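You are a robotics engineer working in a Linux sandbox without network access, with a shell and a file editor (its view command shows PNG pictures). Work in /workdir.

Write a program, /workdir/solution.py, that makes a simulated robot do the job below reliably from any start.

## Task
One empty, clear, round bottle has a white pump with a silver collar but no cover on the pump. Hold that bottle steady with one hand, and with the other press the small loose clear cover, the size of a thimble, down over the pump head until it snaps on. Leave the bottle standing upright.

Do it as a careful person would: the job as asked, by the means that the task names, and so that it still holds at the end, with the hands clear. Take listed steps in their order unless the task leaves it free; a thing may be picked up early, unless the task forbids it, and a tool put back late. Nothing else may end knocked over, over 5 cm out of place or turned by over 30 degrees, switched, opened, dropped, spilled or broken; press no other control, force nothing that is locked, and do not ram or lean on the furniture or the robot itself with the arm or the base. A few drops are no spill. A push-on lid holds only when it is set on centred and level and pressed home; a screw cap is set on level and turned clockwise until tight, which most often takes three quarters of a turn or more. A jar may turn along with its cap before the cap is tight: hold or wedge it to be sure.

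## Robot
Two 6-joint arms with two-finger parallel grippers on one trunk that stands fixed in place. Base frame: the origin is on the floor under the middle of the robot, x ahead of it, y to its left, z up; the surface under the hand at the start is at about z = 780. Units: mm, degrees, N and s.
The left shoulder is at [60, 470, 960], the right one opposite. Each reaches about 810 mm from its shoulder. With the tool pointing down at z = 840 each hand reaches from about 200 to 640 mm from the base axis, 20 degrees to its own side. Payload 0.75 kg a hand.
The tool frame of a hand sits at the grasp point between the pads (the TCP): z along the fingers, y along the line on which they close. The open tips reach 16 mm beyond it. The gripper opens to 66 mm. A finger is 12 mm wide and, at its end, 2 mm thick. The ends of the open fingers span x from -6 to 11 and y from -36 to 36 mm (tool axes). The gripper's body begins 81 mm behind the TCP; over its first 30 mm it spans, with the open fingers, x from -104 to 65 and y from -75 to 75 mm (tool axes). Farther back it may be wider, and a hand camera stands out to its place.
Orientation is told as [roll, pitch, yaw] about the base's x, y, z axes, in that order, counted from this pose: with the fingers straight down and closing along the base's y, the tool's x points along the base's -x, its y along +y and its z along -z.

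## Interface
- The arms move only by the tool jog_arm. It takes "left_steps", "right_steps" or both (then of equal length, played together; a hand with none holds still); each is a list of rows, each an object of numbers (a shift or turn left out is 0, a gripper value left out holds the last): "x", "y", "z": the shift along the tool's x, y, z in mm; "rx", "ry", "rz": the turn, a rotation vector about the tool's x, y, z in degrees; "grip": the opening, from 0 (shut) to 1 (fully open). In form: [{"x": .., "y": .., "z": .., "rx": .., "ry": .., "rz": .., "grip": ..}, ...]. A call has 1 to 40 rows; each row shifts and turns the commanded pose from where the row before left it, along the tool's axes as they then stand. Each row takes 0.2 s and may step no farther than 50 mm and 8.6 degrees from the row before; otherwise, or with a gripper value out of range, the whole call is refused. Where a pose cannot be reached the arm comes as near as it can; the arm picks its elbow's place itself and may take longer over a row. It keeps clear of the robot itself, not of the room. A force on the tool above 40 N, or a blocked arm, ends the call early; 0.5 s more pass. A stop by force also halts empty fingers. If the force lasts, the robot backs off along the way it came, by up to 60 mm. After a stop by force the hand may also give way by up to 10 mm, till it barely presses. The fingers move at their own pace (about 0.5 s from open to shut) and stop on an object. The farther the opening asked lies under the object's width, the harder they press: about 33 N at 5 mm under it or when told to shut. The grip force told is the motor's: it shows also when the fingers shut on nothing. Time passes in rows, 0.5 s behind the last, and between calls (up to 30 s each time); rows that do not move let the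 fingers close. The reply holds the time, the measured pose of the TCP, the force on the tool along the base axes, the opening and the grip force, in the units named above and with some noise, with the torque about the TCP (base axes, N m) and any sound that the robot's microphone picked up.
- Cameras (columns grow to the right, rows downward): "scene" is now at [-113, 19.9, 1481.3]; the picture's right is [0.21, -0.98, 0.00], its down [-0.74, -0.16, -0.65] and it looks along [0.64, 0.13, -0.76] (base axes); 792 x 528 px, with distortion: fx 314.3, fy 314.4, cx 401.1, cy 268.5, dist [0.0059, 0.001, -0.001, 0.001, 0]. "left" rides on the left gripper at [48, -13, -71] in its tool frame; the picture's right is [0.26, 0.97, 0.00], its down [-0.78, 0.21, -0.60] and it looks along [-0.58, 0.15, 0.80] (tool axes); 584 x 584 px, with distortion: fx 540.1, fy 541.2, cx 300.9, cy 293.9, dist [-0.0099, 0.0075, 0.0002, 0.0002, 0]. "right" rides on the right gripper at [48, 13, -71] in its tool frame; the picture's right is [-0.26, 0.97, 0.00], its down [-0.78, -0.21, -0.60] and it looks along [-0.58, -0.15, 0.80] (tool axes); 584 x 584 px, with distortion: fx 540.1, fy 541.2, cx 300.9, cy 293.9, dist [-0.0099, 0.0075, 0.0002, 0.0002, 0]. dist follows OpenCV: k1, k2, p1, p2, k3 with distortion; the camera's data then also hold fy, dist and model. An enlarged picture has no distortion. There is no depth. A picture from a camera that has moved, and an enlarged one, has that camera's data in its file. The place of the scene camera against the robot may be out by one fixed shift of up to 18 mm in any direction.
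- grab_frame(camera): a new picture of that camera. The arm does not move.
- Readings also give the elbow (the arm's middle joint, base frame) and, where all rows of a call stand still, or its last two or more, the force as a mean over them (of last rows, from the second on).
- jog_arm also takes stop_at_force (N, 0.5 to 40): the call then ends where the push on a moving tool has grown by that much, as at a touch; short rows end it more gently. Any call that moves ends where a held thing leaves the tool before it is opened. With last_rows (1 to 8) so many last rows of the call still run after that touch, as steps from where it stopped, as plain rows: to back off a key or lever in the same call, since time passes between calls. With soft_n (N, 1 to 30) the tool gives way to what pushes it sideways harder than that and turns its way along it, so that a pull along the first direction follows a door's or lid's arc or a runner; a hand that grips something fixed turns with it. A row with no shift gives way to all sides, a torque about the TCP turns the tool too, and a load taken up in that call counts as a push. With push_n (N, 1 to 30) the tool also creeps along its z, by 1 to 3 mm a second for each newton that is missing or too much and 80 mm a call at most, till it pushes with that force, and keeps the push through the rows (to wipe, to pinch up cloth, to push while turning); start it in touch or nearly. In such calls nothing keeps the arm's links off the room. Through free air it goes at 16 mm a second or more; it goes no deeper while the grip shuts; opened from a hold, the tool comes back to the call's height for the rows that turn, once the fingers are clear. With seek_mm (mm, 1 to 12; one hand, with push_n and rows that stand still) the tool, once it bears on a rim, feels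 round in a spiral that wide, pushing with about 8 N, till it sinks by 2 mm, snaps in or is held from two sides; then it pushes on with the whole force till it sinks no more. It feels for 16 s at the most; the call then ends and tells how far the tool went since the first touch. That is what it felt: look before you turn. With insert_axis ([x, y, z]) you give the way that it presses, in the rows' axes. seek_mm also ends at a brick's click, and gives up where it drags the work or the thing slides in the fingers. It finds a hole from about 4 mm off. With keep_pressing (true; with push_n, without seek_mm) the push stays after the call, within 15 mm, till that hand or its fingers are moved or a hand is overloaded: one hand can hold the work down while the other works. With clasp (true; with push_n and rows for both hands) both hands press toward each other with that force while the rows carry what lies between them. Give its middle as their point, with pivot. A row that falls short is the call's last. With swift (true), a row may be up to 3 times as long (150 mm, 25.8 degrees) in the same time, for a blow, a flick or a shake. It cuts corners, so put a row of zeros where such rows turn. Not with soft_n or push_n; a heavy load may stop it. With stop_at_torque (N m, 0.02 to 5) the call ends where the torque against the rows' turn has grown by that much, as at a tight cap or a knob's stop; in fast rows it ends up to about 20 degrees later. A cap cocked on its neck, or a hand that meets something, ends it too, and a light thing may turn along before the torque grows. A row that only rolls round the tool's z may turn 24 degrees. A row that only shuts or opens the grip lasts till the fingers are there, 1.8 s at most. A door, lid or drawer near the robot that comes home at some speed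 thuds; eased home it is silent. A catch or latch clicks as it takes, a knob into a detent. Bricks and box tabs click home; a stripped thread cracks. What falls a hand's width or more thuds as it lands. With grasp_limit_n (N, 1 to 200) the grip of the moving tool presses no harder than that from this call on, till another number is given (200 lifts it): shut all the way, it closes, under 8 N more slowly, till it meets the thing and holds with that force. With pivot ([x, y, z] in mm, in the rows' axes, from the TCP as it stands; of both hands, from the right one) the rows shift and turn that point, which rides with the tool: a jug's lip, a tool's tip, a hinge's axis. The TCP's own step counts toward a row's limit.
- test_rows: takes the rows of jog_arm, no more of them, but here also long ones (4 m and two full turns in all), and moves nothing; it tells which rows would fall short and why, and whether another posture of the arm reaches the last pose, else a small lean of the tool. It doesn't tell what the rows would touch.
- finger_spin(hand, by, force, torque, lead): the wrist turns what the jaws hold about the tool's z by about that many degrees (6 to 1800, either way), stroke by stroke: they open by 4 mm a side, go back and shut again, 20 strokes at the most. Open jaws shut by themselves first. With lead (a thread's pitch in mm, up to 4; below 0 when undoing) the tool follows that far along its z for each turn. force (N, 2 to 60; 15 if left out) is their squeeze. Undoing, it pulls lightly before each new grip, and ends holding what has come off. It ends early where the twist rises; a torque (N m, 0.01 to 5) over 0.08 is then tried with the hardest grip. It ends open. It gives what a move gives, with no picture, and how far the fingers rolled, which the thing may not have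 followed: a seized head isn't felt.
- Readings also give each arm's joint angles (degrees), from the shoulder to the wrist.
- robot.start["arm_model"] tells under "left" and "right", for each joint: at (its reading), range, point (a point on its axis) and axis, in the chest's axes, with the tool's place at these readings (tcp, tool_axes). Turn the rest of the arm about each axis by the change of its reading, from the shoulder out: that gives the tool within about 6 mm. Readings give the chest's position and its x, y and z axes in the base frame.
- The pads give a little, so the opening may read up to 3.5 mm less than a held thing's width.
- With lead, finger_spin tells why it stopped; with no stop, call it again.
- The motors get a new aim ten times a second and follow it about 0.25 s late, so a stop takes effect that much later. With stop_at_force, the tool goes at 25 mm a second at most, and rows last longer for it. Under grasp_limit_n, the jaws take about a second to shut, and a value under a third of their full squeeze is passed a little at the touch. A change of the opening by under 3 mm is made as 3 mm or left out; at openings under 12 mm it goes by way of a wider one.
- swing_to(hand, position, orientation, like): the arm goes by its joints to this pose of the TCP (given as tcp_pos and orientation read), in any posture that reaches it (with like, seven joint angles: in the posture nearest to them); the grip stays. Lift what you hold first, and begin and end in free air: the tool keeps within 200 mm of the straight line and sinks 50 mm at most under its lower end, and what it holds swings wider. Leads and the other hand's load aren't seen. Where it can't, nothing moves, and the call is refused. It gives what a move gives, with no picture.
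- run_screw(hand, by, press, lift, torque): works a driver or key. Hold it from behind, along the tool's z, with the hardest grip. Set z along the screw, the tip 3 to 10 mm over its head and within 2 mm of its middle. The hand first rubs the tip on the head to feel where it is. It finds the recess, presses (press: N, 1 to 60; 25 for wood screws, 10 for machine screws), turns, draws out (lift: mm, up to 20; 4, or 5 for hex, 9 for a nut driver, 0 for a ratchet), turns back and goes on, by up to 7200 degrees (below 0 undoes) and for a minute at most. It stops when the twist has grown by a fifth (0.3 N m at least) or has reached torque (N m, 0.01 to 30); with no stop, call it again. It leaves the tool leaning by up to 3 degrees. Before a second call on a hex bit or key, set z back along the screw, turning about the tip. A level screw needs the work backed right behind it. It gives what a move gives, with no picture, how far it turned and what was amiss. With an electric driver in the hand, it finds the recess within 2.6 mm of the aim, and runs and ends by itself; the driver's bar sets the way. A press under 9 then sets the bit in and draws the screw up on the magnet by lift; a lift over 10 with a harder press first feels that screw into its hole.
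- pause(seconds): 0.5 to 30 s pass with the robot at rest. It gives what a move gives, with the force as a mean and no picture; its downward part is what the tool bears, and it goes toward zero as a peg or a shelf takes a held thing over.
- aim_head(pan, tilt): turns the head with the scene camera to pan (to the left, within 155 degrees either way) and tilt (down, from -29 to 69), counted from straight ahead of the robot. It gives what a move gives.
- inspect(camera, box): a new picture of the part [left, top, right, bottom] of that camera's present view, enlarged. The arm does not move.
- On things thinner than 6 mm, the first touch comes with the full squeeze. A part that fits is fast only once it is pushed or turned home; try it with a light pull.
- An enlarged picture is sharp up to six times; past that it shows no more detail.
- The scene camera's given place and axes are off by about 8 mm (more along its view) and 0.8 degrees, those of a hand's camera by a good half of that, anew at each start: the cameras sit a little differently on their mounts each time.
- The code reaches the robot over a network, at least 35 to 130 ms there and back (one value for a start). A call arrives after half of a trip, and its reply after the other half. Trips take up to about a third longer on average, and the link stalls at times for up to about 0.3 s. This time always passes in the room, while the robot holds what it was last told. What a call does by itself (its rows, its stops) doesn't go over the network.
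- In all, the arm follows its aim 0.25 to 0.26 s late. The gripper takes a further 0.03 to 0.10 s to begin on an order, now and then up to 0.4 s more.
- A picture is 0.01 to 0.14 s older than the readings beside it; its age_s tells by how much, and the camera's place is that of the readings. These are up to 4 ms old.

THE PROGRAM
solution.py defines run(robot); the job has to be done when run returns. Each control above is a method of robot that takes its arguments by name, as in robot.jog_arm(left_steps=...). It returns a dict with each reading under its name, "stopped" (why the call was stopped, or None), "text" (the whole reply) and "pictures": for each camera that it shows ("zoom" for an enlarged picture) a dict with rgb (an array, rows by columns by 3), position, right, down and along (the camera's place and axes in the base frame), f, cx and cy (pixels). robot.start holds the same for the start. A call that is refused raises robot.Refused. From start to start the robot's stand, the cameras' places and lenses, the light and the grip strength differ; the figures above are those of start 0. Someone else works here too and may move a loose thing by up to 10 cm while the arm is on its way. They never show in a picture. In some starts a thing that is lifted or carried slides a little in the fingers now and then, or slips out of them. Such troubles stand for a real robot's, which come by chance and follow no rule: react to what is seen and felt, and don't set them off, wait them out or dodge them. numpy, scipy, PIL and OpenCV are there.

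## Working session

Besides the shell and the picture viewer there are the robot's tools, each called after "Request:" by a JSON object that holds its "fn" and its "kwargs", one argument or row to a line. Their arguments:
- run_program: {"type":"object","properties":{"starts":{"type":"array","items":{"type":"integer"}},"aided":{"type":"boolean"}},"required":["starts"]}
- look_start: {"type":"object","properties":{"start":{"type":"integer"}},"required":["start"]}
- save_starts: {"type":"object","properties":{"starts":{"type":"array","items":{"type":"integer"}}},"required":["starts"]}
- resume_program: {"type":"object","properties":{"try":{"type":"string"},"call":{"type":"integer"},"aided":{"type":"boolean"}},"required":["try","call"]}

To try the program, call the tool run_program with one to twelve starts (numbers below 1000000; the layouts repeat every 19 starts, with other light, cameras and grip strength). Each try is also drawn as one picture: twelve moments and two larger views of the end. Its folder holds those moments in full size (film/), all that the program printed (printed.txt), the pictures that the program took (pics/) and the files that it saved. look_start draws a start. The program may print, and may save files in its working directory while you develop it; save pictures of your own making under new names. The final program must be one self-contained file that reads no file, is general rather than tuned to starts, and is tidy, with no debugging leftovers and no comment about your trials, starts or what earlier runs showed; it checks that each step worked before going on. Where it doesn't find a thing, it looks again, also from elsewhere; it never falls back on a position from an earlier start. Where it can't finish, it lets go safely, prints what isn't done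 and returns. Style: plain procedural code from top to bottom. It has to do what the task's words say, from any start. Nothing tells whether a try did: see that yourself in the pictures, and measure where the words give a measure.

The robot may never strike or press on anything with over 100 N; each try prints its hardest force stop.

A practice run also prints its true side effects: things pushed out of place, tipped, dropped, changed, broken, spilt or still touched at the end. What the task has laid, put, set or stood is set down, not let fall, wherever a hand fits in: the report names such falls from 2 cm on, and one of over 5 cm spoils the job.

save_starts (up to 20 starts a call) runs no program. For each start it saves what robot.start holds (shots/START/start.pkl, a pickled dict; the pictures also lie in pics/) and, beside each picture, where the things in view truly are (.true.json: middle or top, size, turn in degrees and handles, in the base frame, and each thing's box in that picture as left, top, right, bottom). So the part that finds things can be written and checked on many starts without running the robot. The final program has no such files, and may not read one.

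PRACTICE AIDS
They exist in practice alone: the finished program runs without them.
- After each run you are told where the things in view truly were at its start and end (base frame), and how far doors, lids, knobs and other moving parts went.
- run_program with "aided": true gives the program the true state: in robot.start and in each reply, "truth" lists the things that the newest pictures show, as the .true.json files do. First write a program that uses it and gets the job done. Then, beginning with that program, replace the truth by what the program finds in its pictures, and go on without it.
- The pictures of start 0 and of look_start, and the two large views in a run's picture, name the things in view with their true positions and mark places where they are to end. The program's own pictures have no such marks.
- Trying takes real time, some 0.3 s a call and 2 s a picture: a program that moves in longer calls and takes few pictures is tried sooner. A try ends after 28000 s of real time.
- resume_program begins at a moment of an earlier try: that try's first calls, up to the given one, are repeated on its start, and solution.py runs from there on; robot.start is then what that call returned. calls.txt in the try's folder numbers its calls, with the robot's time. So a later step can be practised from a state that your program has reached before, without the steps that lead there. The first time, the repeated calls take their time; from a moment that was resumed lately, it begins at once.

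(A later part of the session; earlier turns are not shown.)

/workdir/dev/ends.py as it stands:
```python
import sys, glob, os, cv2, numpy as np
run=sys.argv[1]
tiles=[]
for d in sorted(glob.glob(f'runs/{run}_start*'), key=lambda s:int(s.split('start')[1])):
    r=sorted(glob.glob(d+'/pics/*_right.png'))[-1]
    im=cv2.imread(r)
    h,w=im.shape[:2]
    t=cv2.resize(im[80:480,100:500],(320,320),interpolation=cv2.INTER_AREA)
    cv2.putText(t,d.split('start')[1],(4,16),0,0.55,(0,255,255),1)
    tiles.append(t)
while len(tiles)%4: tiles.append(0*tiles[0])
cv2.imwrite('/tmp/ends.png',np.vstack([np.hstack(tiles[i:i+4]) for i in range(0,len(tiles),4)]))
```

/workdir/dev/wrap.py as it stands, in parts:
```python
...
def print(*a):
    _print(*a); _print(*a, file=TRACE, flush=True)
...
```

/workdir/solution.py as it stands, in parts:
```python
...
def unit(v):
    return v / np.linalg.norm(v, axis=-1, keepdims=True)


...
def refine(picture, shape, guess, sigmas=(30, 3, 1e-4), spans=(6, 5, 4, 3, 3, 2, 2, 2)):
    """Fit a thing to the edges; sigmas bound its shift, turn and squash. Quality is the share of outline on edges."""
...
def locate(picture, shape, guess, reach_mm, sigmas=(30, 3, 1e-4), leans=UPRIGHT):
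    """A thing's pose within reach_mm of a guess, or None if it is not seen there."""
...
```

View /tmp/ends.png

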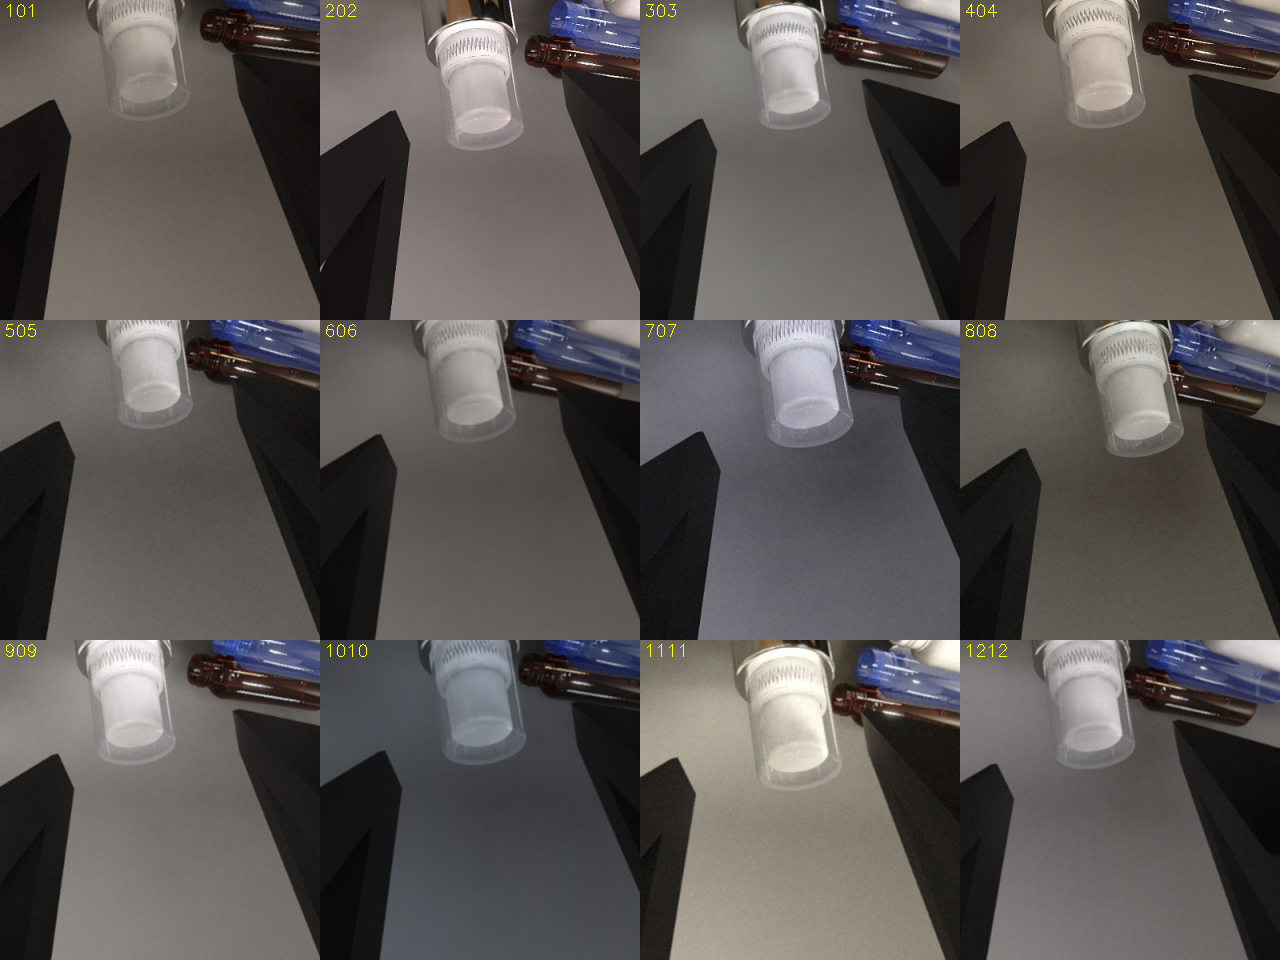

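Request:
{"fn": "run_program", "kwargs": {
  "starts": [2317,4481,7759,13002,26641,39120,58873,91234,140551,333337,602118,987654]
}}

```text
start 2317: the program ran to its end; ended at 128 s after 86 calls; force stops 0; side effects: none; picture: runs/020_start2317/film.png
truly, at the start (base frame, mm): round bottle middle [500.0, -70.0, 843.0], turned -90.0 degrees; treatment pump middle [500.0, -70.0, 853.0], turned -90.0 degrees; clear round bottle pump head middle [500.0, -70.0, 925.0], slid to -0.0 (shut 0.0, open 5.0); overcap middle [340.0, -100.0, 794.0], turned -90.0 degrees; round bottle middle [517.0, 111.0, 799.0], turned 2.0 degrees; round bottle middle [555.0, 111.0, 799.0], turned 2.0 degrees; round bottle middle [593.0, 112.0, 799.0], turned 1.0 degrees; round bottle middle [630.0, 114.0, 799.0], turned -179.0 degrees; overcap middle [627.0, -447.0, 927.0], turned -90.0 degrees; clear lotion sample bottle pump head middle [627.0, -447.0, 929.0], slid to -0.0 (shut 0.0, open 5.0); drip tray middle [575.0, -395.0, 791.0], turned -90.0 degrees; treatment pump middle [627.0, -447.0, 857.0], turned -90.0 degrees; lotion sample bottle middle [627.0, -447.0, 846.0], turned -90.0 degrees; overcap middle [503.0, 435.0, 914.0], turned -78.0 degrees; clear square bottle pump head middle [503.0, 435.0, 916.0], slid to -0.0 (shut 0.0, open 5.0); short treatment pump middle [503.0, 435.0, 848.0], turned -78.0 degrees
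truly, at the end (base frame, mm): round bottle middle [502.0, -70.0, 843.0], turned -90.0 degrees; treatment pump middle [502.0, -70.0, 853.0], turned -90.0 degrees; overcap middle [502.0, -70.0, 923.0], turned -57.0 degrees; clear round bottle pump head middle [502.0, -70.0, 925.0], slid to -0.0 (shut 0.0, open 5.0); short treatment pump middle [503.0, 435.0, 848.0], turned -78.0 degrees; square bottle middle [503.0, 435.0, 838.0], turned -78.0 degrees; round bottle middle [517.0, 111.0, 799.0], turned 2.0 degrees; slim bottle middle [595.0, 410.0, 854.0], turned -90.0 degrees; round bottle middle [555.0, 111.0, 799.0], turned 2.0 degrees; overcap middle [627.0, -447.0, 927.0], turned -90.0 degrees; clear lotion sample bottle pump head middle [627.0, -447.0, 929.0], slid to -0.0 (shut 0.0, open 5.0); drip tray middle [575.0, -395.0, 791.0], turned -90.0 degrees; treatment pump middle [627.0, -447.0, 857.0], turned -90.0 degrees; slim bottle middle [585.0, 475.0, 854.0], turned -90.0 degrees; round bottle middle [593.0, 112.0, 799.0], turned 1.0 degrees; overcap middle [590.0, 545.0, 946.0], turned -90.0 degrees
truly, parts that move: clear round bottle pump head slides from 0 (shut) to 5 (open) mm: -0 at the start, -0 to -0 on the way, -0 at the end; clear lotion sample bottle pump head slides from 0 (shut) to 5 (open) mm: -0 at the start, -0 to -0 on the way, -0 at the end; clear square bottle pump head slides from 0 (shut) to 5 (open) mm: -0 at the start, -0 to -0 on the way, -0 at the end; brown slim bottle pump head slides from 0 (shut) to 5 (open) mm: -0 at the start, -0 to -0 on the way, -0 at the end
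Done: the cover is on and the bottle stands.

start 4481: the program ran to its end; ended at 129 s after 89 calls; force stops 0; side effects: none; picture: runs/020_start4481/film.png
truly, at the start (base frame, mm): round bottle middle [500.0, -70.0, 843.0], turned -90.0 degrees; treatment pump middle [500.0, -70.0, 853.0], turned -90.0 degrees; clear round bottle pump head middle [500.0, -70.0, 925.0], slid to -0.0 (shut 0.0, open 5.0); round bottle middle [517.0, 111.0, 799.0], turned 2.0 degrees; overcap middle [340.0, -100.0, 794.0], turned -90.0 degrees; round bottle middle [555.0, 111.0, 799.0], turned 2.0 degrees; round bottle middle [593.0, 112.0, 799.0], turned 1.0 degrees; round bottle middle [630.0, 114.0, 799.0], turned -179.0 degrees; overcap middle [627.0, -447.0, 927.0], turned -90.0 degrees; clear lotion sample bottle pump head middle [627.0, -447.0, 929.0], slid to -0.0 (shut 0.0, open 5.0); overcap middle [503.0, 435.0, 914.0], turned -78.0 degrees; clear square bottle pump head middle [503.0, 435.0, 916.0], slid to -0.0 (shut 0.0, open 5.0); treatment pump middle [627.0, -447.0, 857.0], turned -90.0 degrees; short treatment pump middle [503.0, 435.0, 848.0], turned -78.0 degrees; drip tray middle [575.0, -395.0, 791.0], turned -90.0 degrees; square bottle middle [503.0, 435.0, 838.0], turned -78.0 degrees
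truly, at the end (base frame, mm): round bottle middle [502.0, -70.0, 843.0], turned -90.0 degrees; treatment pump middle [502.0, -70.0, 853.0], turned -90.0 degrees; clear square bottle pump head middle [503.0, 435.0, 916.0], slid to -0.0 (shut 0.0, open 5.0); overcap middle [502.0, -70.0, 923.0], turned -56.0 degrees; clear round bottle pump head middle [502.0, -70.0, 925.0], slid to -0.0 (shut 0.0, open 5.0); square bottle middle [503.0, 435.0, 838.0], turned -78.0 degrees; round bottle middle [517.0, 111.0, 799.0], turned 2.0 degrees; slim bottle middle [595.0, 410.0, 854.0], turned -90.0 degrees; round bottle middle [555.0, 111.0, 799.0], turned 2.0 degrees; slim bottle middle [585.0, 475.0, 854.0], turned -90.0 degrees; treatment pump middle [627.0, -447.0, 857.0], turned -90.0 degrees; drip tray middle [575.0, -395.0, 791.0], turned -90.0 degrees; round bottle middle [593.0, 112.0, 799.0], turned 1.0 degrees; overcap middle [590.0, 545.0, 946.0], turned -90.0 degrees; brown slim bottle pump head middle [590.0, 545.0, 948.0], slid to -0.0 (shut 0.0, open 5.0); medium treatment pump middle [590.0, 545.0, 864.0], turned -90.0 degrees
truly, parts that move: clear round bottle pump head slides from 0 (shut) to 5 (open) mm: -0 at the start, -0 to -0 on the way, -0 at the end; clear lotion sample bottle pump head slides from 0 (shut) to 5 (open) mm: -0 at the start, -0 to -0 on the way, -0 at the end; clear square bottle pump head slides from 0 (shut) to 5 (open) mm: -0 at the start, -0 to -0 on the way, -0 at the end; brown slim bottle pump head slides from 0 (shut) to 5 (open) mm: -0 at the start, -0 to -0 on the way, -0 at the end
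Done: the cover is on and the bottle stands.

start 7759: the program ran to its end; ended at 152 s after 102 calls; force stops 0; side effects: none; picture: runs/020_start7759/film.png
truly, at the start (base frame, mm): round bottle middle [500.0, -20.0, 843.0], turned -90.0 degrees; treatment pump middle [500.0, -20.0, 853.0], turned -90.0 degrees; clear round bottle pump head middle [500.0, -20.0, 925.0], slid to -0.0 (shut 0.0, open 5.0); overcap middle [340.0, -50.0, 794.0], turned -90.0 degrees; round bottle middle [517.0, 161.0, 799.0], turned 2.0 degrees; round bottle middle [555.0, 161.0, 799.0], turned 2.0 degrees; drip tray middle [575.0, -345.0, 791.0], turned -90.0 degrees; overcap middle [627.0, -397.0, 927.0], turned -90.0 degrees; clear lotion sample bottle pump head middle [627.0, -397.0, 929.0], slid to -0.0 (shut 0.0, open 5.0); treatment pump middle [627.0, -397.0, 857.0], turned -90.0 degrees; round bottle middle [593.0, 162.0, 799.0], turned 1.0 degrees; lotion sample bottle middle [627.0, -397.0, 846.0], turned -90.0 degrees; round bottle middle [630.0, 164.0, 799.0], turned -179.0 degrees
truly, at the end (base frame, mm): round bottle middle [500.0, -21.0, 843.0], turned -89.0 degrees; treatment pump middle [500.0, -21.0, 853.0], turned -89.0 degrees; short treatment pump middle [503.0, 485.0, 848.0], turned -78.0 degrees; overcap middle [500.0, -21.0, 924.0], turned -57.0 degrees; clear round bottle pump head middle [500.0, -21.0, 925.0], slid to -0.0 (shut 0.0, open 5.0); round bottle middle [517.0, 161.0, 799.0], turned 2.0 degrees; overcap middle [627.0, -397.0, 927.0], turned -90.0 degrees; clear lotion sample bottle pump head middle [627.0, -397.0, 929.0], slid to -0.0 (shut 0.0, open 5.0); square bottle middle [503.0, 485.0, 838.0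], turned -78.0 degrees; round bottle middle [555.0, 161.0, 799.0], turned 2.0 degrees; treatment pump middle [627.0, -397.0, 857.0], turned -90.0 degrees; drip tray middle [575.0, -345.0, 791.0], turned -90.0 degrees; round bottle middle [593.0, 162.0, 799.0], turned 1.0 degrees; slim bottle middle [595.0, 460.0, 854.0], turned -90.0 degrees; lotion sample bottle middle [627.0, -397.0, 846.0], turned -90.0 degrees; round bottle middle [630.0, 164.0, 799.0], turned -179.0 degrees
truly, parts that move: clear round bottle pump head slides from 0 (shut) to 5 (open) mm: -0 at the start, -0 to -0 on the way, -0 at the end; clear lotion sample bottle pump head slides from 0 (shut) to 5 (open) mm: -0 at the start, -0 to -0 on the way, -0 at the end; clear square bottle pump head slides from 0 (shut) to 5 (open) mm: -0 at the start, -0 to -0 on the way, -0 at the end; brown slim bottle pump head slides from 0 (shut) to 5 (open) mm: -0 at the start, -0 to -0 on the way, -0 at the end
Done: the cover is on and the bottle stands.

start 13002: the program ran to its end; ended at 113 s after 79 calls; force stops 0; side effects: none; picture: runs/020_start13002/film.png
truly, at the start (base frame, mm): round bottle middle [550.0, -70.0, 843.0], turned -90.0 degrees; treatment pump middle [550.0, -70.0, 853.0], turned -90.0 degrees; clear round bottle pump head middle [550.0, -70.0, 925.0], slid to -0.0 (shut 0.0, open 5.0); overcap middle [390.0, -100.0, 794.0], turned -90.0 degrees; round bottle middle [567.0, 111.0, 799.0], turned 2.0 degrees; round bottle middle [605.0, 111.0, 799.0], turned 2.0 degrees; round bottle middle [643.0, 112.0, 799.0], turned 1.0 degrees; drip tray middle [625.0, -395.0, 791.0], turned -90.0 degrees; round bottle middle [680.0, 114.0, 799.0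], turned -179.0 degrees; overcap middle [677.0, -447.0, 927.0], turned -90.0 degrees; clear lotion sample bottle pump head middle [677.0, -447.0, 929.0], slid to -0.0 (shut 0.0, open 5.0); overcap middle [553.0, 435.0, 914.0], turned -78.0 degrees; clear square bottle pump head middle [553.0, 435.0, 916.0], slid to -0.0 (shut 0.0, open 5.0); treatment pump middle [677.0, -447.0, 857.0], turned -90.0 degrees; short treatment pump middle [553.0, 435.0, 848.0], turned -78.0 degrees; lotion sample bottle middle [677.0, -447.0, 846.0], turned -90.0 degrees
truly, at the end (base frame, mm): round bottle middle [552.0, -68.0, 843.0], turned -89.0 degrees; treatment pump middle [552.0, -68.0, 853.0], turned -89.0 degrees; short treatment pump middle [553.0, 435.0, 848.0], turned -78.0 degrees; overcap middle [552.0, -68.0, 923.0], turned -62.0 degrees; clear round bottle pump head middle [552.0, -68.0, 925.0], slid to -0.0 (shut 0.0, open 5.0); square bottle middle [553.0, 435.0, 838.0], turned -78.0 degrees; round bottle middle [567.0, 111.0, 799.0], turned 2.0 degrees; round bottle middle [605.0, 111.0, 799.0], turned 2.0 degrees; slim bottle middle [645.0, 410.0, 854.0], turned -90.0 degrees; clear lotion sample bottle pump head middle [677.0, -447.0, 929.0], slid to -0.0 (shut 0.0, open 5.0); drip tray middle [625.0, -395.0, 791.0], turned -90.0 degrees; slim bottle middle [635.0, 475.0, 854.0], turned -90.0 degrees; treatment pump middle [677.0, -447.0, 857.0], turned -90.0 degrees; overcap middle [640.0, 545.0, 946.0], turned -90.0 degrees; brown slim bottle pump head middle [640.0, 545.0, 948.0], slid to -0.0 (shut 0.0, open 5.0); round bottle middle [643.0, 112.0, 799.0], turned 1.0 degrees
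truly, parts that move: clear round bottle pump head slides from 0 (shut) to 5 (open) mm: -0 at the start, -0 to -0 on the way, -0 at the end; clear lotion sample bottle pump head slides from 0 (shut) to 5 (open) mm: -0 at the start, -0 to -0 on the way, -0 at the end; clear square bottle pump head slides from 0 (shut) to 5 (open) mm: -0 at the start, -0 to -0 on the way, -0 at the end; brown slim bottle pump head slides from 0 (shut) to 5 (open) mm: -0 at the start, -0 to -0 on the way, -0 at the end
Done: the cover is on and the bottle stands.

start 26641: the program ran to its end; ended at 124 s after 86 calls; force stops 0; side effects: none; picture: runs/020_start26641/film.png
truly, at the start (base frame, mm): round bottle middle [550.0, -70.0, 843.0], turned -90.0 degrees; treatment pump middle [550.0, -70.0, 853.0], turned -90.0 degrees; clear round bottle pump head middle [550.0, -70.0, 925.0], slid to -0.0 (shut 0.0, open 5.0); overcap middle [390.0, -100.0, 794.0], turned -90.0 degrees; round bottle middle [567.0, 111.0, 799.0], turned 2.0 degrees; round bottle middle [605.0, 111.0, 799.0], turned 2.0 degrees; round bottle middle [643.0, 112.0, 799.0], turned 1.0 degrees; overcap middle [553.0, 435.0, 914.0], turned -78.0 degrees; clear square bottle pump head middle [553.0, 435.0, 916.0], slid to -0.0 (shut 0.0, open 5.0); short treatment pump middle [553.0, 435.0, 848.0], turned -78.0 degrees; round bottle middle [680.0, 114.0, 799.0], turned -179.0 degrees; square bottle middle [553.0, 435.0, 838.0], turned -78.0 degrees
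truly, at the end (base frame, mm): round bottle middle [551.0, -69.0, 843.0], turned -90.0 degrees; treatment pump middle [551.0, -69.0, 853.0], turned -90.0 degrees; short treatment pump middle [553.0, 435.0, 848.0], turned -78.0 degrees; overcap middle [551.0, -69.0, 923.0], turned -61.0 degrees; clear round bottle pump head middle [551.0, -69.0, 925.0], slid to -0.0 (shut 0.0, open 5.0); square bottle middle [553.0, 435.0, 838.0], turned -78.0 degrees; round bottle middle [567.0, 111.0, 799.0], turned 2.0 degrees; slim bottle middle [645.0, 410.0, 854.0], turned -90.0 degrees; round bottle middle [605.0, 111.0, 799.0], turned 2.0 degrees; drip tray middle [625.0, -395.0, 791.0], turned -90.0 degrees; treatment pump middle [677.0, -447.0, 857.0], turned -90.0 degrees; slim bottle middle [635.0, 475.0, 854.0], turned -90.0 degrees; overcap middle [640.0, 545.0, 946.0], turned -90.0 degrees; brown slim bottle pump head middle [640.0, 545.0, 948.0], slid to -0.0 (shut 0.0, open 5.0); round bottle middle [643.0, 112.0, 799.0], turned 1.0 degrees
truly, parts that move: clear round bottle pump head slides from 0 (shut) to 5 (open) mm: -0 at the start, -0 to -0 on the way, -0 at the end; clear square bottle pump head slides from 0 (shut) to 5 (open) mm: -0 at the start, -0 to -0 on the way, -0 at the end; clear lotion sample bottle pump head slides from 0 (shut) to 5 (open) mm: -0 at the start, -0 to -0 on the way, -0 at the end; brown slim bottle pump head slides from 0 (shut) to 5 (open) mm: -0 at the start, -0 to -0 on the way, -0 at the end
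Done: the cover is on and the bottle stands.

start 39120: the program ran to its end; ended at 130 s after 83 calls; force stops 0; side effects: none; picture: runs/020_start39120/film.png
truly, at the start (base frame, mm): round bottle middle [500.0, -70.0, 843.0], turned -90.0 degrees; treatment pump middle [500.0, -70.0, 853.0], turned -90.0 degrees; clear round bottle pump head middle [500.0, -70.0, 925.0], slid to -0.0 (shut 0.0, open 5.0); overcap middle [340.0, -100.0, 794.0], turned -90.0 degrees; round bottle middle [517.0, 111.0, 799.0], turned 2.0 degrees; round bottle middle [555.0, 111.0, 799.0], turned 2.0 degrees; round bottle middle [593.0, 112.0, 799.0], turned 1.0 degrees; round bottle middle [630.0, 114.0, 799.0], turned -179.0 degrees; overcap middle [627.0, -447.0, 927.0], turned -90.0 degrees; clear lotion sample bottle pump head middle [627.0, -447.0, 929.0], slid to -0.0 (shut 0.0, open 5.0); overcap middle [503.0, 435.0, 914.0], turned -78.0 degrees; clear square bottle pump head middle [503.0, 435.0, 916.0], slid to -0.0 (shut 0.0, open 5.0); treatment pump middle [627.0, -447.0, 857.0], turned -90.0 degrees; drip tray middle [575.0, -395.0, 791.0], turned -90.0 degrees; short treatment pump middle [503.0, 435.0, 848.0], turned -78.0 degrees; lotion sample bottle middle [627.0, -447.0, 846.0], turned -90.0 degrees
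truly, at the end (base frame, mm): round bottle middle [500.0, -69.0, 843.0], turned -87.0 degrees; treatment pump middle [500.0, -69.0, 853.0], turned -87.0 degrees; overcap middle [500.0, -69.0, 923.0], turned -56.0 degrees; clear round bottle pump head middle [500.0, -69.0, 925.0], slid to -0.0 (shut 0.0, open 5.0); short treatment pump middle [503.0, 435.0, 848.0], turned -78.0 degrees; square bottle middle [503.0, 435.0, 838.0], turned -78.0 degrees; round bottle middle [517.0, 111.0, 799.0], turned 2.0 degrees; slim bottle middle [595.0, 410.0, 854.0], turned -90.0 degrees; round bottle middle [555.0, 111.0, 799.0], turned 2.0 degrees; overcap middle [627.0, -447.0, 927.0], turned -90.0 degrees; clear lotion sample bottle pump head middle [627.0, -447.0, 929.0], slid to -0.0 (shut 0.0, open 5.0); treatment pump middle [627.0, -447.0, 857.0], turned -90.0 degrees; drip tray middle [575.0, -395.0, 791.0], turned -90.0 degrees; slim bottle middle [585.0, 475.0, 854.0], turned -90.0 degrees; round bottle middle [593.0, 112.0, 799.0], turned 1.0 degrees; overcap middle [590.0, 545.0, 946.0], turned -90.0 degrees
truly, parts that move: clear round bottle pump head slides from 0 (shut) to 5 (open) mm: -0 at the start, -0 to -0 on the way, -0 at the end; clear lotion sample bottle pump head slides from 0 (shut) to 5 (open) mm: -0 at the start, -0 to -0 on the way, -0 at the end; clear square bottle pump head slides from 0 (shut) to 5 (open) mm: -0 at the start, -0 to -0 on the way, -0 at the end; brown slim bottle pump head slides from 0 (shut) to 5 (open) mm: -0 at the start, -0 to -0 on the way, -0 at the end
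Done: the cover is on and the bottle stands.

start 58873: the program ran to its end; ended at 142 s after 95 calls; force stops 0; side effects: none; picture: runs/020_start58873/film.png
truly, at the start (base frame, mm): round bottle middle [500.0, -70.0, 843.0], turned -90.0 degrees; treatment pump middle [500.0, -70.0, 853.0], turned -90.0 degrees; clear round bottle pump head middle [500.0, -70.0, 925.0], slid to -0.0 (shut 0.0, open 5.0); round bottle middle [517.0, 111.0, 799.0], turned 2.0 degrees; round bottle middle [555.0, 111.0, 799.0], turned 2.0 degrees; overcap middle [340.0, -100.0, 794.0], turned -90.0 degrees; round bottle middle [593.0, 112.0, 799.0], turned 1.0 degrees; round bottle middle [630.0, 114.0, 799.0], turned -179.0 degrees; overcap middle [503.0, 435.0, 914.0], turned -78.0 degrees; clear square bottle pump head middle [503.0, 435.0, 916.0], slid to -0.0 (shut 0.0, open 5.0); short treatment pump middle [503.0, 435.0, 848.0], turned -78.0 degrees; square bottle middle [503.0, 435.0, 838.0], turned -78.0 degrees; slim bottle middle [595.0, 410.0, 854.0], turned -90.0 degrees
truly, at the end (base frame, mm): round bottle middle [503.0, -68.0, 843.0], turned -88.0 degrees; treatment pump middle [503.0, -68.0, 853.0], turned -88.0 degrees; short treatment pump middle [503.0, 435.0, 848.0], turned -78.0 degrees; overcap middle [503.0, -68.0, 923.0], turned -55.0 degrees; clear round bottle pump head middle [503.0, -68.0, 925.0], slid to -0.0 (shut 0.0, open 5.0); square bottle middle [503.0, 435.0, 838.0], turned -78.0 degrees; round bottle middle [517.0, 111.0, 799.0], turned 2.0 degrees; slim bottle middle [595.0, 410.0, 854.0], turned -90.0 degrees; round bottle middle [555.0, 111.0, 799.0], turned 2.0 degrees; overcap middle [627.0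, -447.0, 927.0], turned -90.0 degrees; treatment pump middle [627.0, -447.0, 857.0], turned -90.0 degrees; slim bottle middle [585.0, 475.0, 854.0], turned -90.0 degrees; drip tray middle [575.0, -395.0, 791.0], turned -90.0 degrees; brown slim bottle pump head middle [590.0, 545.0, 948.0], slid to -0.0 (shut 0.0, open 5.0); round bottle middle [593.0, 112.0, 799.0], turned 1.0 degrees; lotion sample bottle middle [627.0, -447.0, 846.0], turned -90.0 degrees
truly, parts that move: clear round bottle pump head slides from 0 (shut) to 5 (open) mm: -0 at the start, -0 to -0 on the way, -0 at the end; clear square bottle pump head slides from 0 (shut) to 5 (open) mm: -0 at the start, -0 to -0 on the way, -0 at the end; clear lotion sample bottle pump head slides from 0 (shut) to 5 (open) mm: -0 at the start, -0 to -0 on the way, -0 at the end; brown slim bottle pump head slides from 0 (shut) to 5 (open) mm: -0 at the start, -0 to -0 on the way, -0 at the end
Done: the cover is on and the bottle stands.

start 91234: the program ran to its end; ended at 135 s after 85 calls; force stops 0; side effects: none; picture: runs/020_start91234/film.png
truly, at the start (base frame, mm): round bottle middle [500.0, -20.0, 843.0], turned -90.0 degrees; treatment pump middle [500.0, -20.0, 853.0], turned -90.0 degrees; clear round bottle pump head middle [500.0, -20.0, 925.0], slid to -0.0 (shut 0.0, open 5.0); overcap middle [340.0, -50.0, 794.0], turned -90.0 degrees; round bottle middle [517.0, 161.0, 799.0], turned 2.0 degrees; round bottle middle [555.0, 161.0, 799.0], turned 2.0 degrees; round bottle middle [593.0, 162.0, 799.0], turned 1.0 degrees; round bottle middle [630.0, 164.0, 799.0], turned -179.0 degrees; overcap middle [627.0, -397.0, 927.0], turned -90.0 degrees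; clear lotion sample bottle pump head middle [627.0, -397.0, 929.0], slid to -0.0 (shut 0.0, open 5.0); overcap middle [503.0, 485.0, 914.0], turned -78.0 degrees; clear square bottle pump head middle [503.0, 485.0, 916.0], slid to -0.0 (shut 0.0, open 5.0); treatment pump middle [627.0, -397.0, 857.0], turned -90.0 degrees; drip tray middle [575.0, -345.0, 791.0], turned -90.0 degrees; short treatment pump middle [503.0, 485.0, 848.0], turned -78.0 degrees
truly, at the end (base frame, mm): round bottle middle [500.0, -19.0, 843.0], turned -90.0 degrees; treatment pump middle [500.0, -19.0, 853.0], turned -90.0 degrees; overcap middle [500.0, -19.0, 924.0], turned -57.0 degrees; clear round bottle pump head middle [500.0, -19.0, 925.0], slid to -0.0 (shut 0.0, open 5.0); round bottle middle [517.0, 161.0, 799.0], turned 2.0 degrees; overcap middle [627.0, -397.0, 927.0], turned -90.0 degrees; clear lotion sample bottle pump head middle [627.0, -397.0, 929.0], slid to -0.0 (shut 0.0, open 5.0); round bottle middle [555.0, 161.0, 799.0], turned 2.0 degrees; square bottle middle [503.0, 485.0, 838.0], turned -78.0 degrees; treatment pump middle [627.0, -397.0, 857.0], turned -90.0 degrees; drip tray middle [575.0, -345.0, 791.0], turned -90.0 degrees; round bottle middle [593.0, 162.0, 799.0], turned 1.0 degrees; lotion sample bottle middle [627.0, -397.0, 846.0], turned -90.0 degrees; slim bottle middle [595.0, 460.0, 854.0], turned -90.0 degrees; round bottle middle [630.0, 164.0, 799.0], turned -179.0 degrees
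truly, parts that move: clear round bottle pump head slides from 0 (shut) to 5 (open) mm: -0 at the start, -0 to -0 on the way, -0 at the end; clear lotion sample bottle pump head slides from 0 (shut) to 5 (open) mm: -0 at the start, -0 to -0 on the way, -0 at the end; clear square bottle pump head slides from 0 (shut) to 5 (open) mm: -0 at the start, -0 to -0 on the way, -0 at the end
Done: the cover is on and the bottle stands.

start 140551: the program ran to its end; ended at 127 s after 89 calls; force stops 0; side effects: none; picture: runs/020_start140551/film.png
truly, at the start (base frame, mm): round bottle middle [500.0, -70.0, 843.0], turned -90.0 degrees; treatment pump middle [500.0, -70.0, 853.0], turned -90.0 degrees; clear round bottle pump head middle [500.0, -70.0, 925.0], slid to -0.0 (shut 0.0, open 5.0); overcap middle [340.0, -100.0, 794.0], turned -90.0 degrees; round bottle middle [517.0, 111.0, 799.0], turned 2.0 degrees; round bottle middle [555.0, 111.0, 799.0], turned 2.0 degrees; round bottle middle [593.0, 112.0, 799.0], turned 1.0 degrees
truly, at the end (base frame, mm): round bottle middle [501.0, -70.0, 843.0], turned -90.0 degrees; treatment pump middle [501.0, -70.0, 853.0], turned -90.0 degrees; short treatment pump middle [503.0, 435.0, 848.0], turned -78.0 degrees; overcap middle [501.0, -70.0, 923.0], turned -58.0 degrees; clear round bottle pump head middle [501.0, -70.0, 925.0], slid to -0.0 (shut 0.0, open 5.0); square bottle middle [503.0, 435.0, 838.0], turned -78.0 degrees; round bottle middle [517.0, 111.0, 799.0], turned 2.0 degrees; round bottle middle [555.0, 111.0, 799.0], turned 2.0 degrees; slim bottle middle [595.0, 410.0, 854.0], turned -90.0 degrees; overcap middle [627.0, -447.0, 927.0], turned -90.0 degrees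; clear lotion sample bottle pump head middle [627.0, -447.0, 929.0], slid to -0.0 (shut 0.0, open 5.0); treatment pump middle [627.0, -447.0, 857.0], turned -90.0 degrees; drip tray middle [575.0, -395.0, 791.0], turned -90.0 degrees; slim bottle middle [585.0, 475.0, 854.0], turned -90.0 degrees; round bottle middle [593.0, 112.0, 799.0], turned 1.0 degrees; overcap middle [590.0, 545.0, 946.0], turned -90.0 degrees
truly, parts that move: clear round bottle pump head slides from 0 (shut) to 5 (open) mm: -0 at the start, -0 to -0 on the way, -0 at the end; clear lotion sample bottle pump head slides from 0 (shut) to 5 (open) mm: -0 at the start, -0 to -0 on the way, -0 at the end; clear square bottle pump head slides from 0 (shut) to 5 (open) mm: -0 at the start, -0 to -0 on the way, -0 at the end; brown slim bottle pump head slides from 0 (shut) to 5 (open) mm: -0 at the start, -0 to -0 on the way, -0 at the end
Done: the cover is on and the bottle stands.

start 333337: the program ran to its end; ended at 130 s after 88 calls; force stops 0; side effects: none; picture: runs/020_start333337/film.png
truly, at the start (base frame, mm): round bottle middle [500.0, -20.0, 843.0], turned -90.0 degrees; treatment pump middle [500.0, -20.0, 853.0], turned -90.0 degrees; clear round bottle pump head middle [500.0, -20.0, 925.0], slid to -0.0 (shut 0.0, open 5.0); overcap middle [340.0, -50.0, 794.0], turned -90.0 degrees; round bottle middle [517.0, 161.0, 799.0], turned 2.0 degrees; drip tray middle [575.0, -345.0, 791.0], turned -90.0 degrees; overcap middle [627.0, -397.0, 927.0], turned -90.0 degrees; clear lotion sample bottle pump head middle [627.0, -397.0, 929.0], slid to -0.0 (shut 0.0, open 5.0); round bottle middle [555.0, 161.0, 799.0], turned 2.0 degrees; treatment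 pump middle [627.0, -397.0, 857.0], turned -90.0 degrees; lotion sample bottle middle [627.0, -397.0, 846.0], turned -90.0 degrees; round bottle middle [593.0, 162.0, 799.0], turned 1.0 degrees
truly, at the end (base frame, mm): round bottle middle [502.0, -18.0, 843.0], turned -90.0 degrees; treatment pump middle [502.0, -18.0, 853.0], turned -90.0 degrees; short treatment pump middle [503.0, 485.0, 848.0], turned -78.0 degrees; overcap middle [502.0, -18.0, 923.0], turned -64.0 degrees; round bottle middle [517.0, 161.0, 799.0], turned 2.0 degrees; clear round bottle pump head middle [502.0, -19.0, 925.0], slid to -0.0 (shut 0.0, open 5.0); square bottle middle [503.0, 485.0, 838.0], turned -78.0 degrees; round bottle middle [555.0, 161.0, 799.0], turned 2.0 degrees; overcap middle [627.0, -397.0, 927.0], turned -90.0 degrees; clear lotion sample bottle pump head middle [627.0, -397.0, 929.0], slid to -0.0 (shut 0.0, open 5.0); treatment pump middle [627.0, -397.0, 857.0], turned -90.0 degrees; drip tray middle [575.0, -345.0, 791.0], turned -90.0 degrees; round bottle middle [593.0, 162.0, 799.0], turned 1.0 degrees; slim bottle middle [595.0, 460.0, 854.0], turned -90.0 degrees; lotion sample bottle middle [627.0, -397.0, 846.0], turned -90.0 degrees; round bottle middle [630.0, 164.0, 799.0], turned -179.0 degrees
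truly, parts that move: clear round bottle pump head slides from 0 (shut) to 5 (open) mm: -0 at the start, -0 to -0 on the way, -0 at the end; clear lotion sample bottle pump head slides from 0 (shut) to 5 (open) mm: -0 at the start, -0 to -0 on the way, -0 at the end; brown slim bottle pump head slides from 0 (shut) to 5 (open) mm: -0 at the start, -0 to -0 on the way, -0 at the end
Done: the cover is on and the bottle stands.

start 602118: the program ran to its end; ended at 129 s after 84 calls; force stops 0; side effects: none; picture: runs/020_start602118/film.png
truly, at the start (base frame, mm): round bottle middle [500.0, -70.0, 843.0], turned -90.0 degrees; treatment pump middle [500.0, -70.0, 853.0], turned -90.0 degrees; clear round bottle pump head middle [500.0, -70.0, 925.0], slid to -0.0 (shut 0.0, open 5.0); overcap middle [340.0, -100.0, 794.0], turned -90.0 degrees; round bottle middle [517.0, 111.0, 799.0], turned 2.0 degrees; round bottle middle [555.0, 111.0, 799.0], turned 2.0 degrees; overcap middle [627.0, -447.0, 927.0], turned -90.0 degrees; clear lotion sample bottle pump head middle [627.0, -447.0, 929.0], slid to -0.0 (shut 0.0, open 5.0); treatment pump middle [627.0, -447.0, 857.0], turned -90.0 degrees; round bottle middle [593.0, 112.0, 799.0], turned 1.0 degrees; drip tray middle [575.0, -395.0, 791.0], turned -90.0 degrees; lotion sample bottle middle [627.0, -447.0, 846.0], turned -90.0 degrees; round bottle middle [630.0, 114.0, 799.0], turned -179.0 degrees; overcap middle [503.0, 435.0, 914.0], turned -78.0 degrees; clear square bottle pump head middle [503.0, 435.0, 916.0], slid to -0.0 (shut 0.0, open 5.0)
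truly, at the end (base frame, mm): round bottle middle [501.0, -72.0, 843.0], turned -89.0 degrees; treatment pump middle [501.0, -72.0, 853.0], turned -89.0 degrees; overcap middle [501.0, -72.0, 924.0], turned -55.0 degrees; clear round bottle pump head middle [501.0, -72.0, 925.0], slid to -0.0 (shut 0.0, open 5.0); square bottle middle [503.0, 435.0, 838.0], turned -78.0 degrees; round bottle middle [517.0, 111.0, 799.0], turned 2.0 degrees; round bottle middle [555.0, 111.0, 799.0], turned 2.0 degrees; slim bottle middle [595.0, 410.0, 854.0], turned -90.0 degrees; overcap middle [627.0, -447.0, 927.0], turned -90.0 degrees; treatment pump middle [627.0, -447.0, 857.0], turned -90.0 degrees; drip tray middle [575.0, -395.0, 791.0], turned -90.0 degrees; slim bottle middle [585.0, 475.0, 854.0], turned -90.0 degrees; round bottle middle [593.0, 112.0, 799.0], turned 1.0 degrees; overcap middle [590.0, 545.0, 946.0], turned -90.0 degrees; brown slim bottle pump head middle [590.0, 545.0, 948.0], slid to -0.0 (shut 0.0, open 5.0); lotion sample bottle middle [627.0, -447.0, 846.0], turned -90.0 degrees
truly, parts that move: clear round bottle pump head slides from 0 (shut) to 5 (open) mm: -0 at the start, -0 to -0 on the way, -0 at the end; clear lotion sample bottle pump head slides from 0 (shut) to 5 (open) mm: -0 at the start, -0 to -0 on the way, -0 at the end; clear square bottle pump head slides from 0 (shut) to 5 (open) mm: -0 at the start, -0 to -0 on the way, -0 at the end; brown slim bottle pump head slides from 0 (shut) to 5 (open) mm: -0 at the start, -0 to -0 on the way, -0 at the end
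Done: the cover is on and the bottle stands.

start 987654: the program ran to its end; ended at 143 s after 95 calls; force stops 0; side effects: none; picture: runs/020_start987654/film.png
truly, at the start (base frame, mm): round bottle middle [500.0, -20.0, 843.0], turned -90.0 degrees; treatment pump middle [500.0, -20.0, 853.0], turned -90.0 degrees; clear round bottle pump head middle [500.0, -20.0, 925.0], slid to -0.0 (shut 0.0, open 5.0); overcap middle [340.0, -50.0, 794.0], turned -90.0 degrees; round bottle middle [517.0, 161.0, 799.0], turned 2.0 degrees; round bottle middle [555.0, 161.0, 799.0], turned 2.0 degrees; round bottle middle [593.0, 162.0, 799.0], turned 1.0 degrees; round bottle middle [630.0, 164.0, 799.0], turned -179.0 degrees; overcap middle [503.0, 485.0, 914.0], turned -78.0 degrees; clear square bottle pump head middle [503.0, 485.0, 916.0], slid to -0.0 (shut 0.0, open 5.0); short treatment pump middle [503.0, 485.0, 848.0], turned -78.0 degrees; overcap middle [627.0, -397.0, 927.0], turned -90.0 degrees; clear lotion sample bottle pump head middle [627.0, -397.0, 929.0], slid to -0.0 (shut 0.0, open 5.0); treatment pump middle [627.0, -397.0, 857.0], turned -90.0 degrees; drip tray middle [575.0, -345.0, 791.0], turned -90.0 degrees; square bottle middle [503.0, 485.0, 838.0], turned -78.0 degrees
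truly, at the end (base frame, mm): round bottle middle [499.0, -20.0, 843.0], turned -89.0 degrees; treatment pump middle [499.0, -20.0, 853.0], turned -89.0 degrees; overcap middle [499.0, -20.0, 923.0], turned -64.0 degrees; clear round bottle pump head middle [500.0, -20.0, 925.0], slid to -0.0 (shut 0.0, open 5.0); round bottle middle [517.0, 161.0, 799.0], turned 2.0 degrees; round bottle middle [555.0, 161.0, 799.0], turned 2.0 degrees; overcap middle [627.0, -397.0, 927.0], turned -90.0 degrees; square bottle middle [503.0, 485.0, 838.0], turned -78.0 degrees; clear lotion sample bottle pump head middle [627.0, -397.0, 929.0], slid to -0.0 (shut 0.0, open 5.0); treatment pump middle [627.0, -397.0, 857.0], turned -90.0 degrees; drip tray middle [575.0, -345.0, 791.0], turned -90.0 degrees; round bottle middle [593.0, 162.0, 799.0], turned 1.0 degrees; lotion sample bottle middle [627.0, -397.0, 846.0], turned -90.0 degrees; slim bottle middle [595.0, 460.0, 854.0], turned -90.0 degrees; round bottle middle [630.0, 164.0, 799.0], turned -179.0 degrees
truly, parts that move: clear round bottle pump head slides from 0 (shut) to 5 (open) mm: -0 at the start, -0 to -0 on the way, -0 at the end; clear square bottle pump head slides from 0 (shut) to 5 (open) mm: -0 at the start, -0 to -0 on the way, -0 at the end; clear lotion sample bottle pump head slides from 0 (shut) to 5 (open) mm: -0 at the start, -0 to -0 on the way, -0 at the end
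Done: the cover is on and the bottle stands.
```

```bash
cd /workdir && python3 dev/ends.py 020 && cat runs/020_start7759/pics/045_right.json | head -c 900; echo; cat > dev/slides.py <<'EOF'
import sys, glob, json, cv2, numpy as np
sys.path.insert(0,'/workdir')
import solution as S
def load(p):
    j=json.load(open(p[:-4]+'.json'))
    pic={'rgb':cv2.imread(p)[:,:,::-1].copy(),'position':np.zeros(3),'right':np.array([1.,0,0]),'down':np.array([0,1.,0]),'along':np.array([0,0,1.])}
    for k in ('f','fy','cx','cy','dist'):
        if k in j: pic[k]=np.array(j[k]) if k=='dist' else j[k]
    if 'f' not in pic: pic['f']=j['fx']
    R=np.array([j['right'],j['down'],j['along']])
    return pic,R
for run in sys.argv[1:]:
  for d in sorted(glob.glob(f'runs/{run}_start*'), key=lambda s:int(s.split('start')[1])):
    pics=sorted(glob.glob(d+'/pics/*_right.png'))
    firstleft=sorted(glob.glob(d+'/pics/*_left.png'))[1].split('/')[-1][:3]
    before=[p for p in pics if p.split('/')[-1][:3]<firstleft]
    after=[p for p in pics if p.split('/')[-1][:3]>firstleft]
    pic,R=load(before[-1])
    # cover in camera frame: upright, rim 19 below the pads
    Rt=np.array([[-0.26,0.97,0],[-0.78,-0.21,-0.6],[-0.58,-0.15,0.8]])
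    pads=Rt@(S.PADS-np.array([48,13,-71.]))
    up=R@S.UP; y=Rt@np.array([0,1.,0]); y=S.unit(y-up*(y@up)); axes=np.column_stack([np.cross(y,up),y,up])
    g={'place':pads-19*up,'axes':axes,'squash':0.03}
    c=S.locate(pic,S.COVER,g,12,(30,3,0.02))
    if c is None: print(d,'none'); continue
    out=[]
    for p in after[1:4]:
        pic,_=load(p)
        still=S.refine(pic,S.NEAR_COVER,c,(0.2,0.5,0.01),(2,2))
        m=S.locate(pic,S.NEAR_COVER,c,18,(30,4,0.01),S.FORE_AND_AFT)
        if m is not None and m['quality']>still['quality']+0.1:
            mid=lambda t:t['place']+19*t['axes'][:,2]
            out.append('%.1f(q%.2f/%.2f)'%(np.linalg.norm(mid(m)-mid(c)),m['quality'],still['quality']))
        else: out.append('-')
    print(d,len(after),out,flush=True)
EOF
python3 dev/slides.py 019 020
```

```text
runs/019_start101 9 ['-', '-', '-']
runs/019_start202 9 ['-', '-', '-']
runs/019_start303 9 ['-', '-', '-']
runs/019_start404 9 ['5.1(q0.61/0.29)', '5.1(q0.62/0.28)', '5.1(q0.69/0.30)']
runs/019_start505 9 ['2.1(q0.67/0.38)', '2.1(q0.66/0.38)', '2.1(q0.69/0.39)']
runs/019_start606 9 ['-', '-', '-']
runs/019_start707 14 ['-', '-', '-']
runs/019_start808 10 ['-', '-', '-']
runs/019_start909 9 ['1.6(q0.62/0.49)', '-', '1.6(q0.58/0.45)']
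runs/019_start1010 9 ['-', '-', '-']
runs/019_start1111 9 ['-', '-', '-']
runs/019_start1212 9 ['-', '-', '-']
runs/020_start2317 10 ['-', '-', '2.2(q0.65/0.38)']
runs/020_start4481 11 ['4.9(q0.72/0.33)', '4.9(q0.67/0.32)', '-']
runs/020_start7759 14 ['-', '-', '-']
runs/020_start13002 9 ['-', '-', '-']
runs/020_start26641 9 ['-', '-', '-']
runs/020_start39120 9 ['2.2(q0.60/0.35)', '2.7(q0.54/0.30)', '2.2(q0.59/0.33)']
runs/020_start58873 12 ['-', '-', '-']
runs/020_start91234 8 ['2.7(q0.67/0.37)', '5.1(q0.66/0.28)', '5.2(q0.64/0.30)']
runs/020_start140551 10 ['-', '-', '-']
runs/020_start333337 10 ['-', '-', '-']
runs/020_start602118 9 ['-', '-', '-']
runs/020_start987654 12 ['-', '-', '-']cat: runs/020_start7759/pics/045_right.json: No such file or directory
```

View /tmp/ends.png

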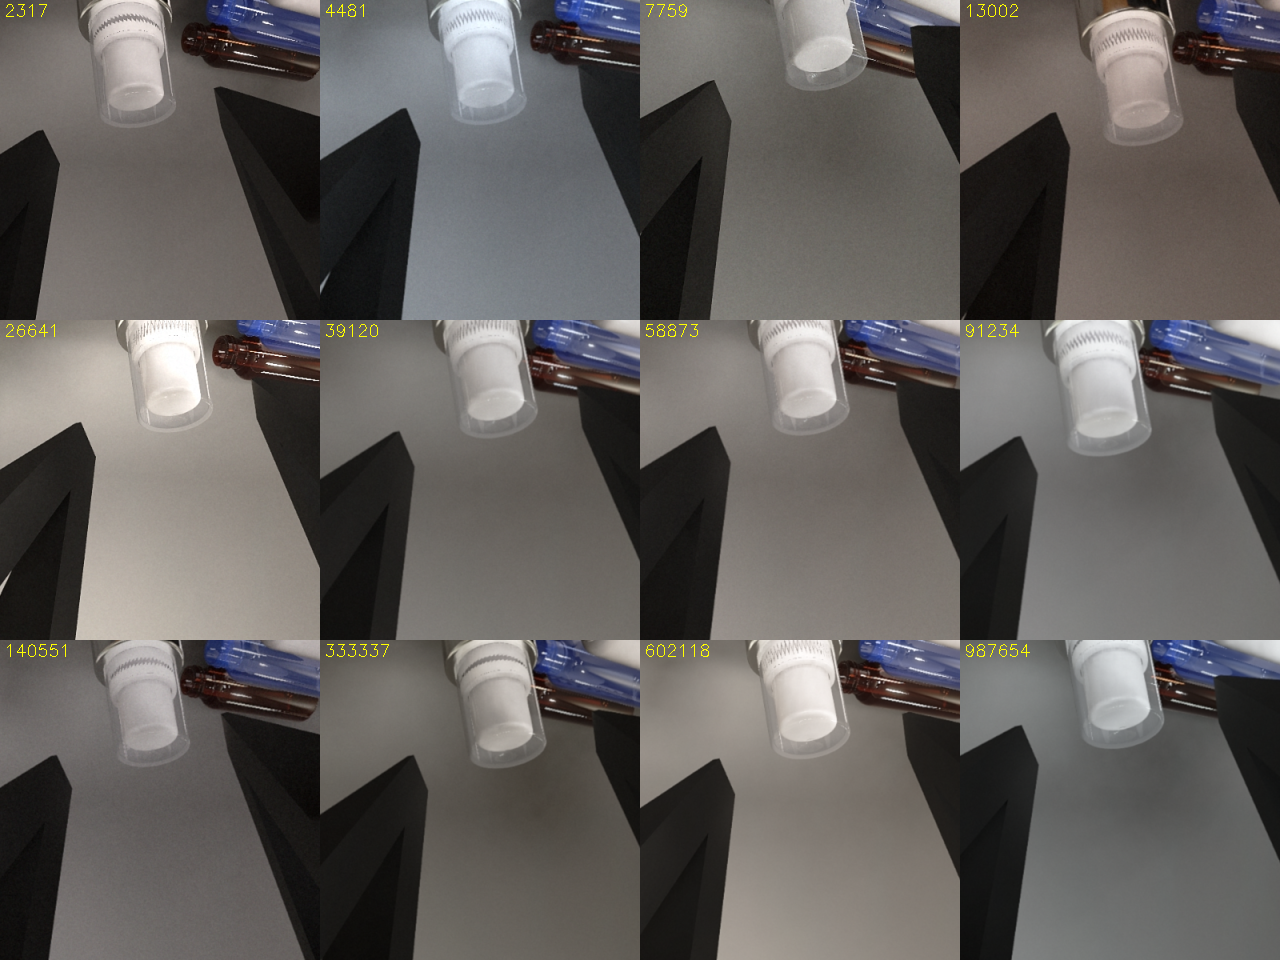

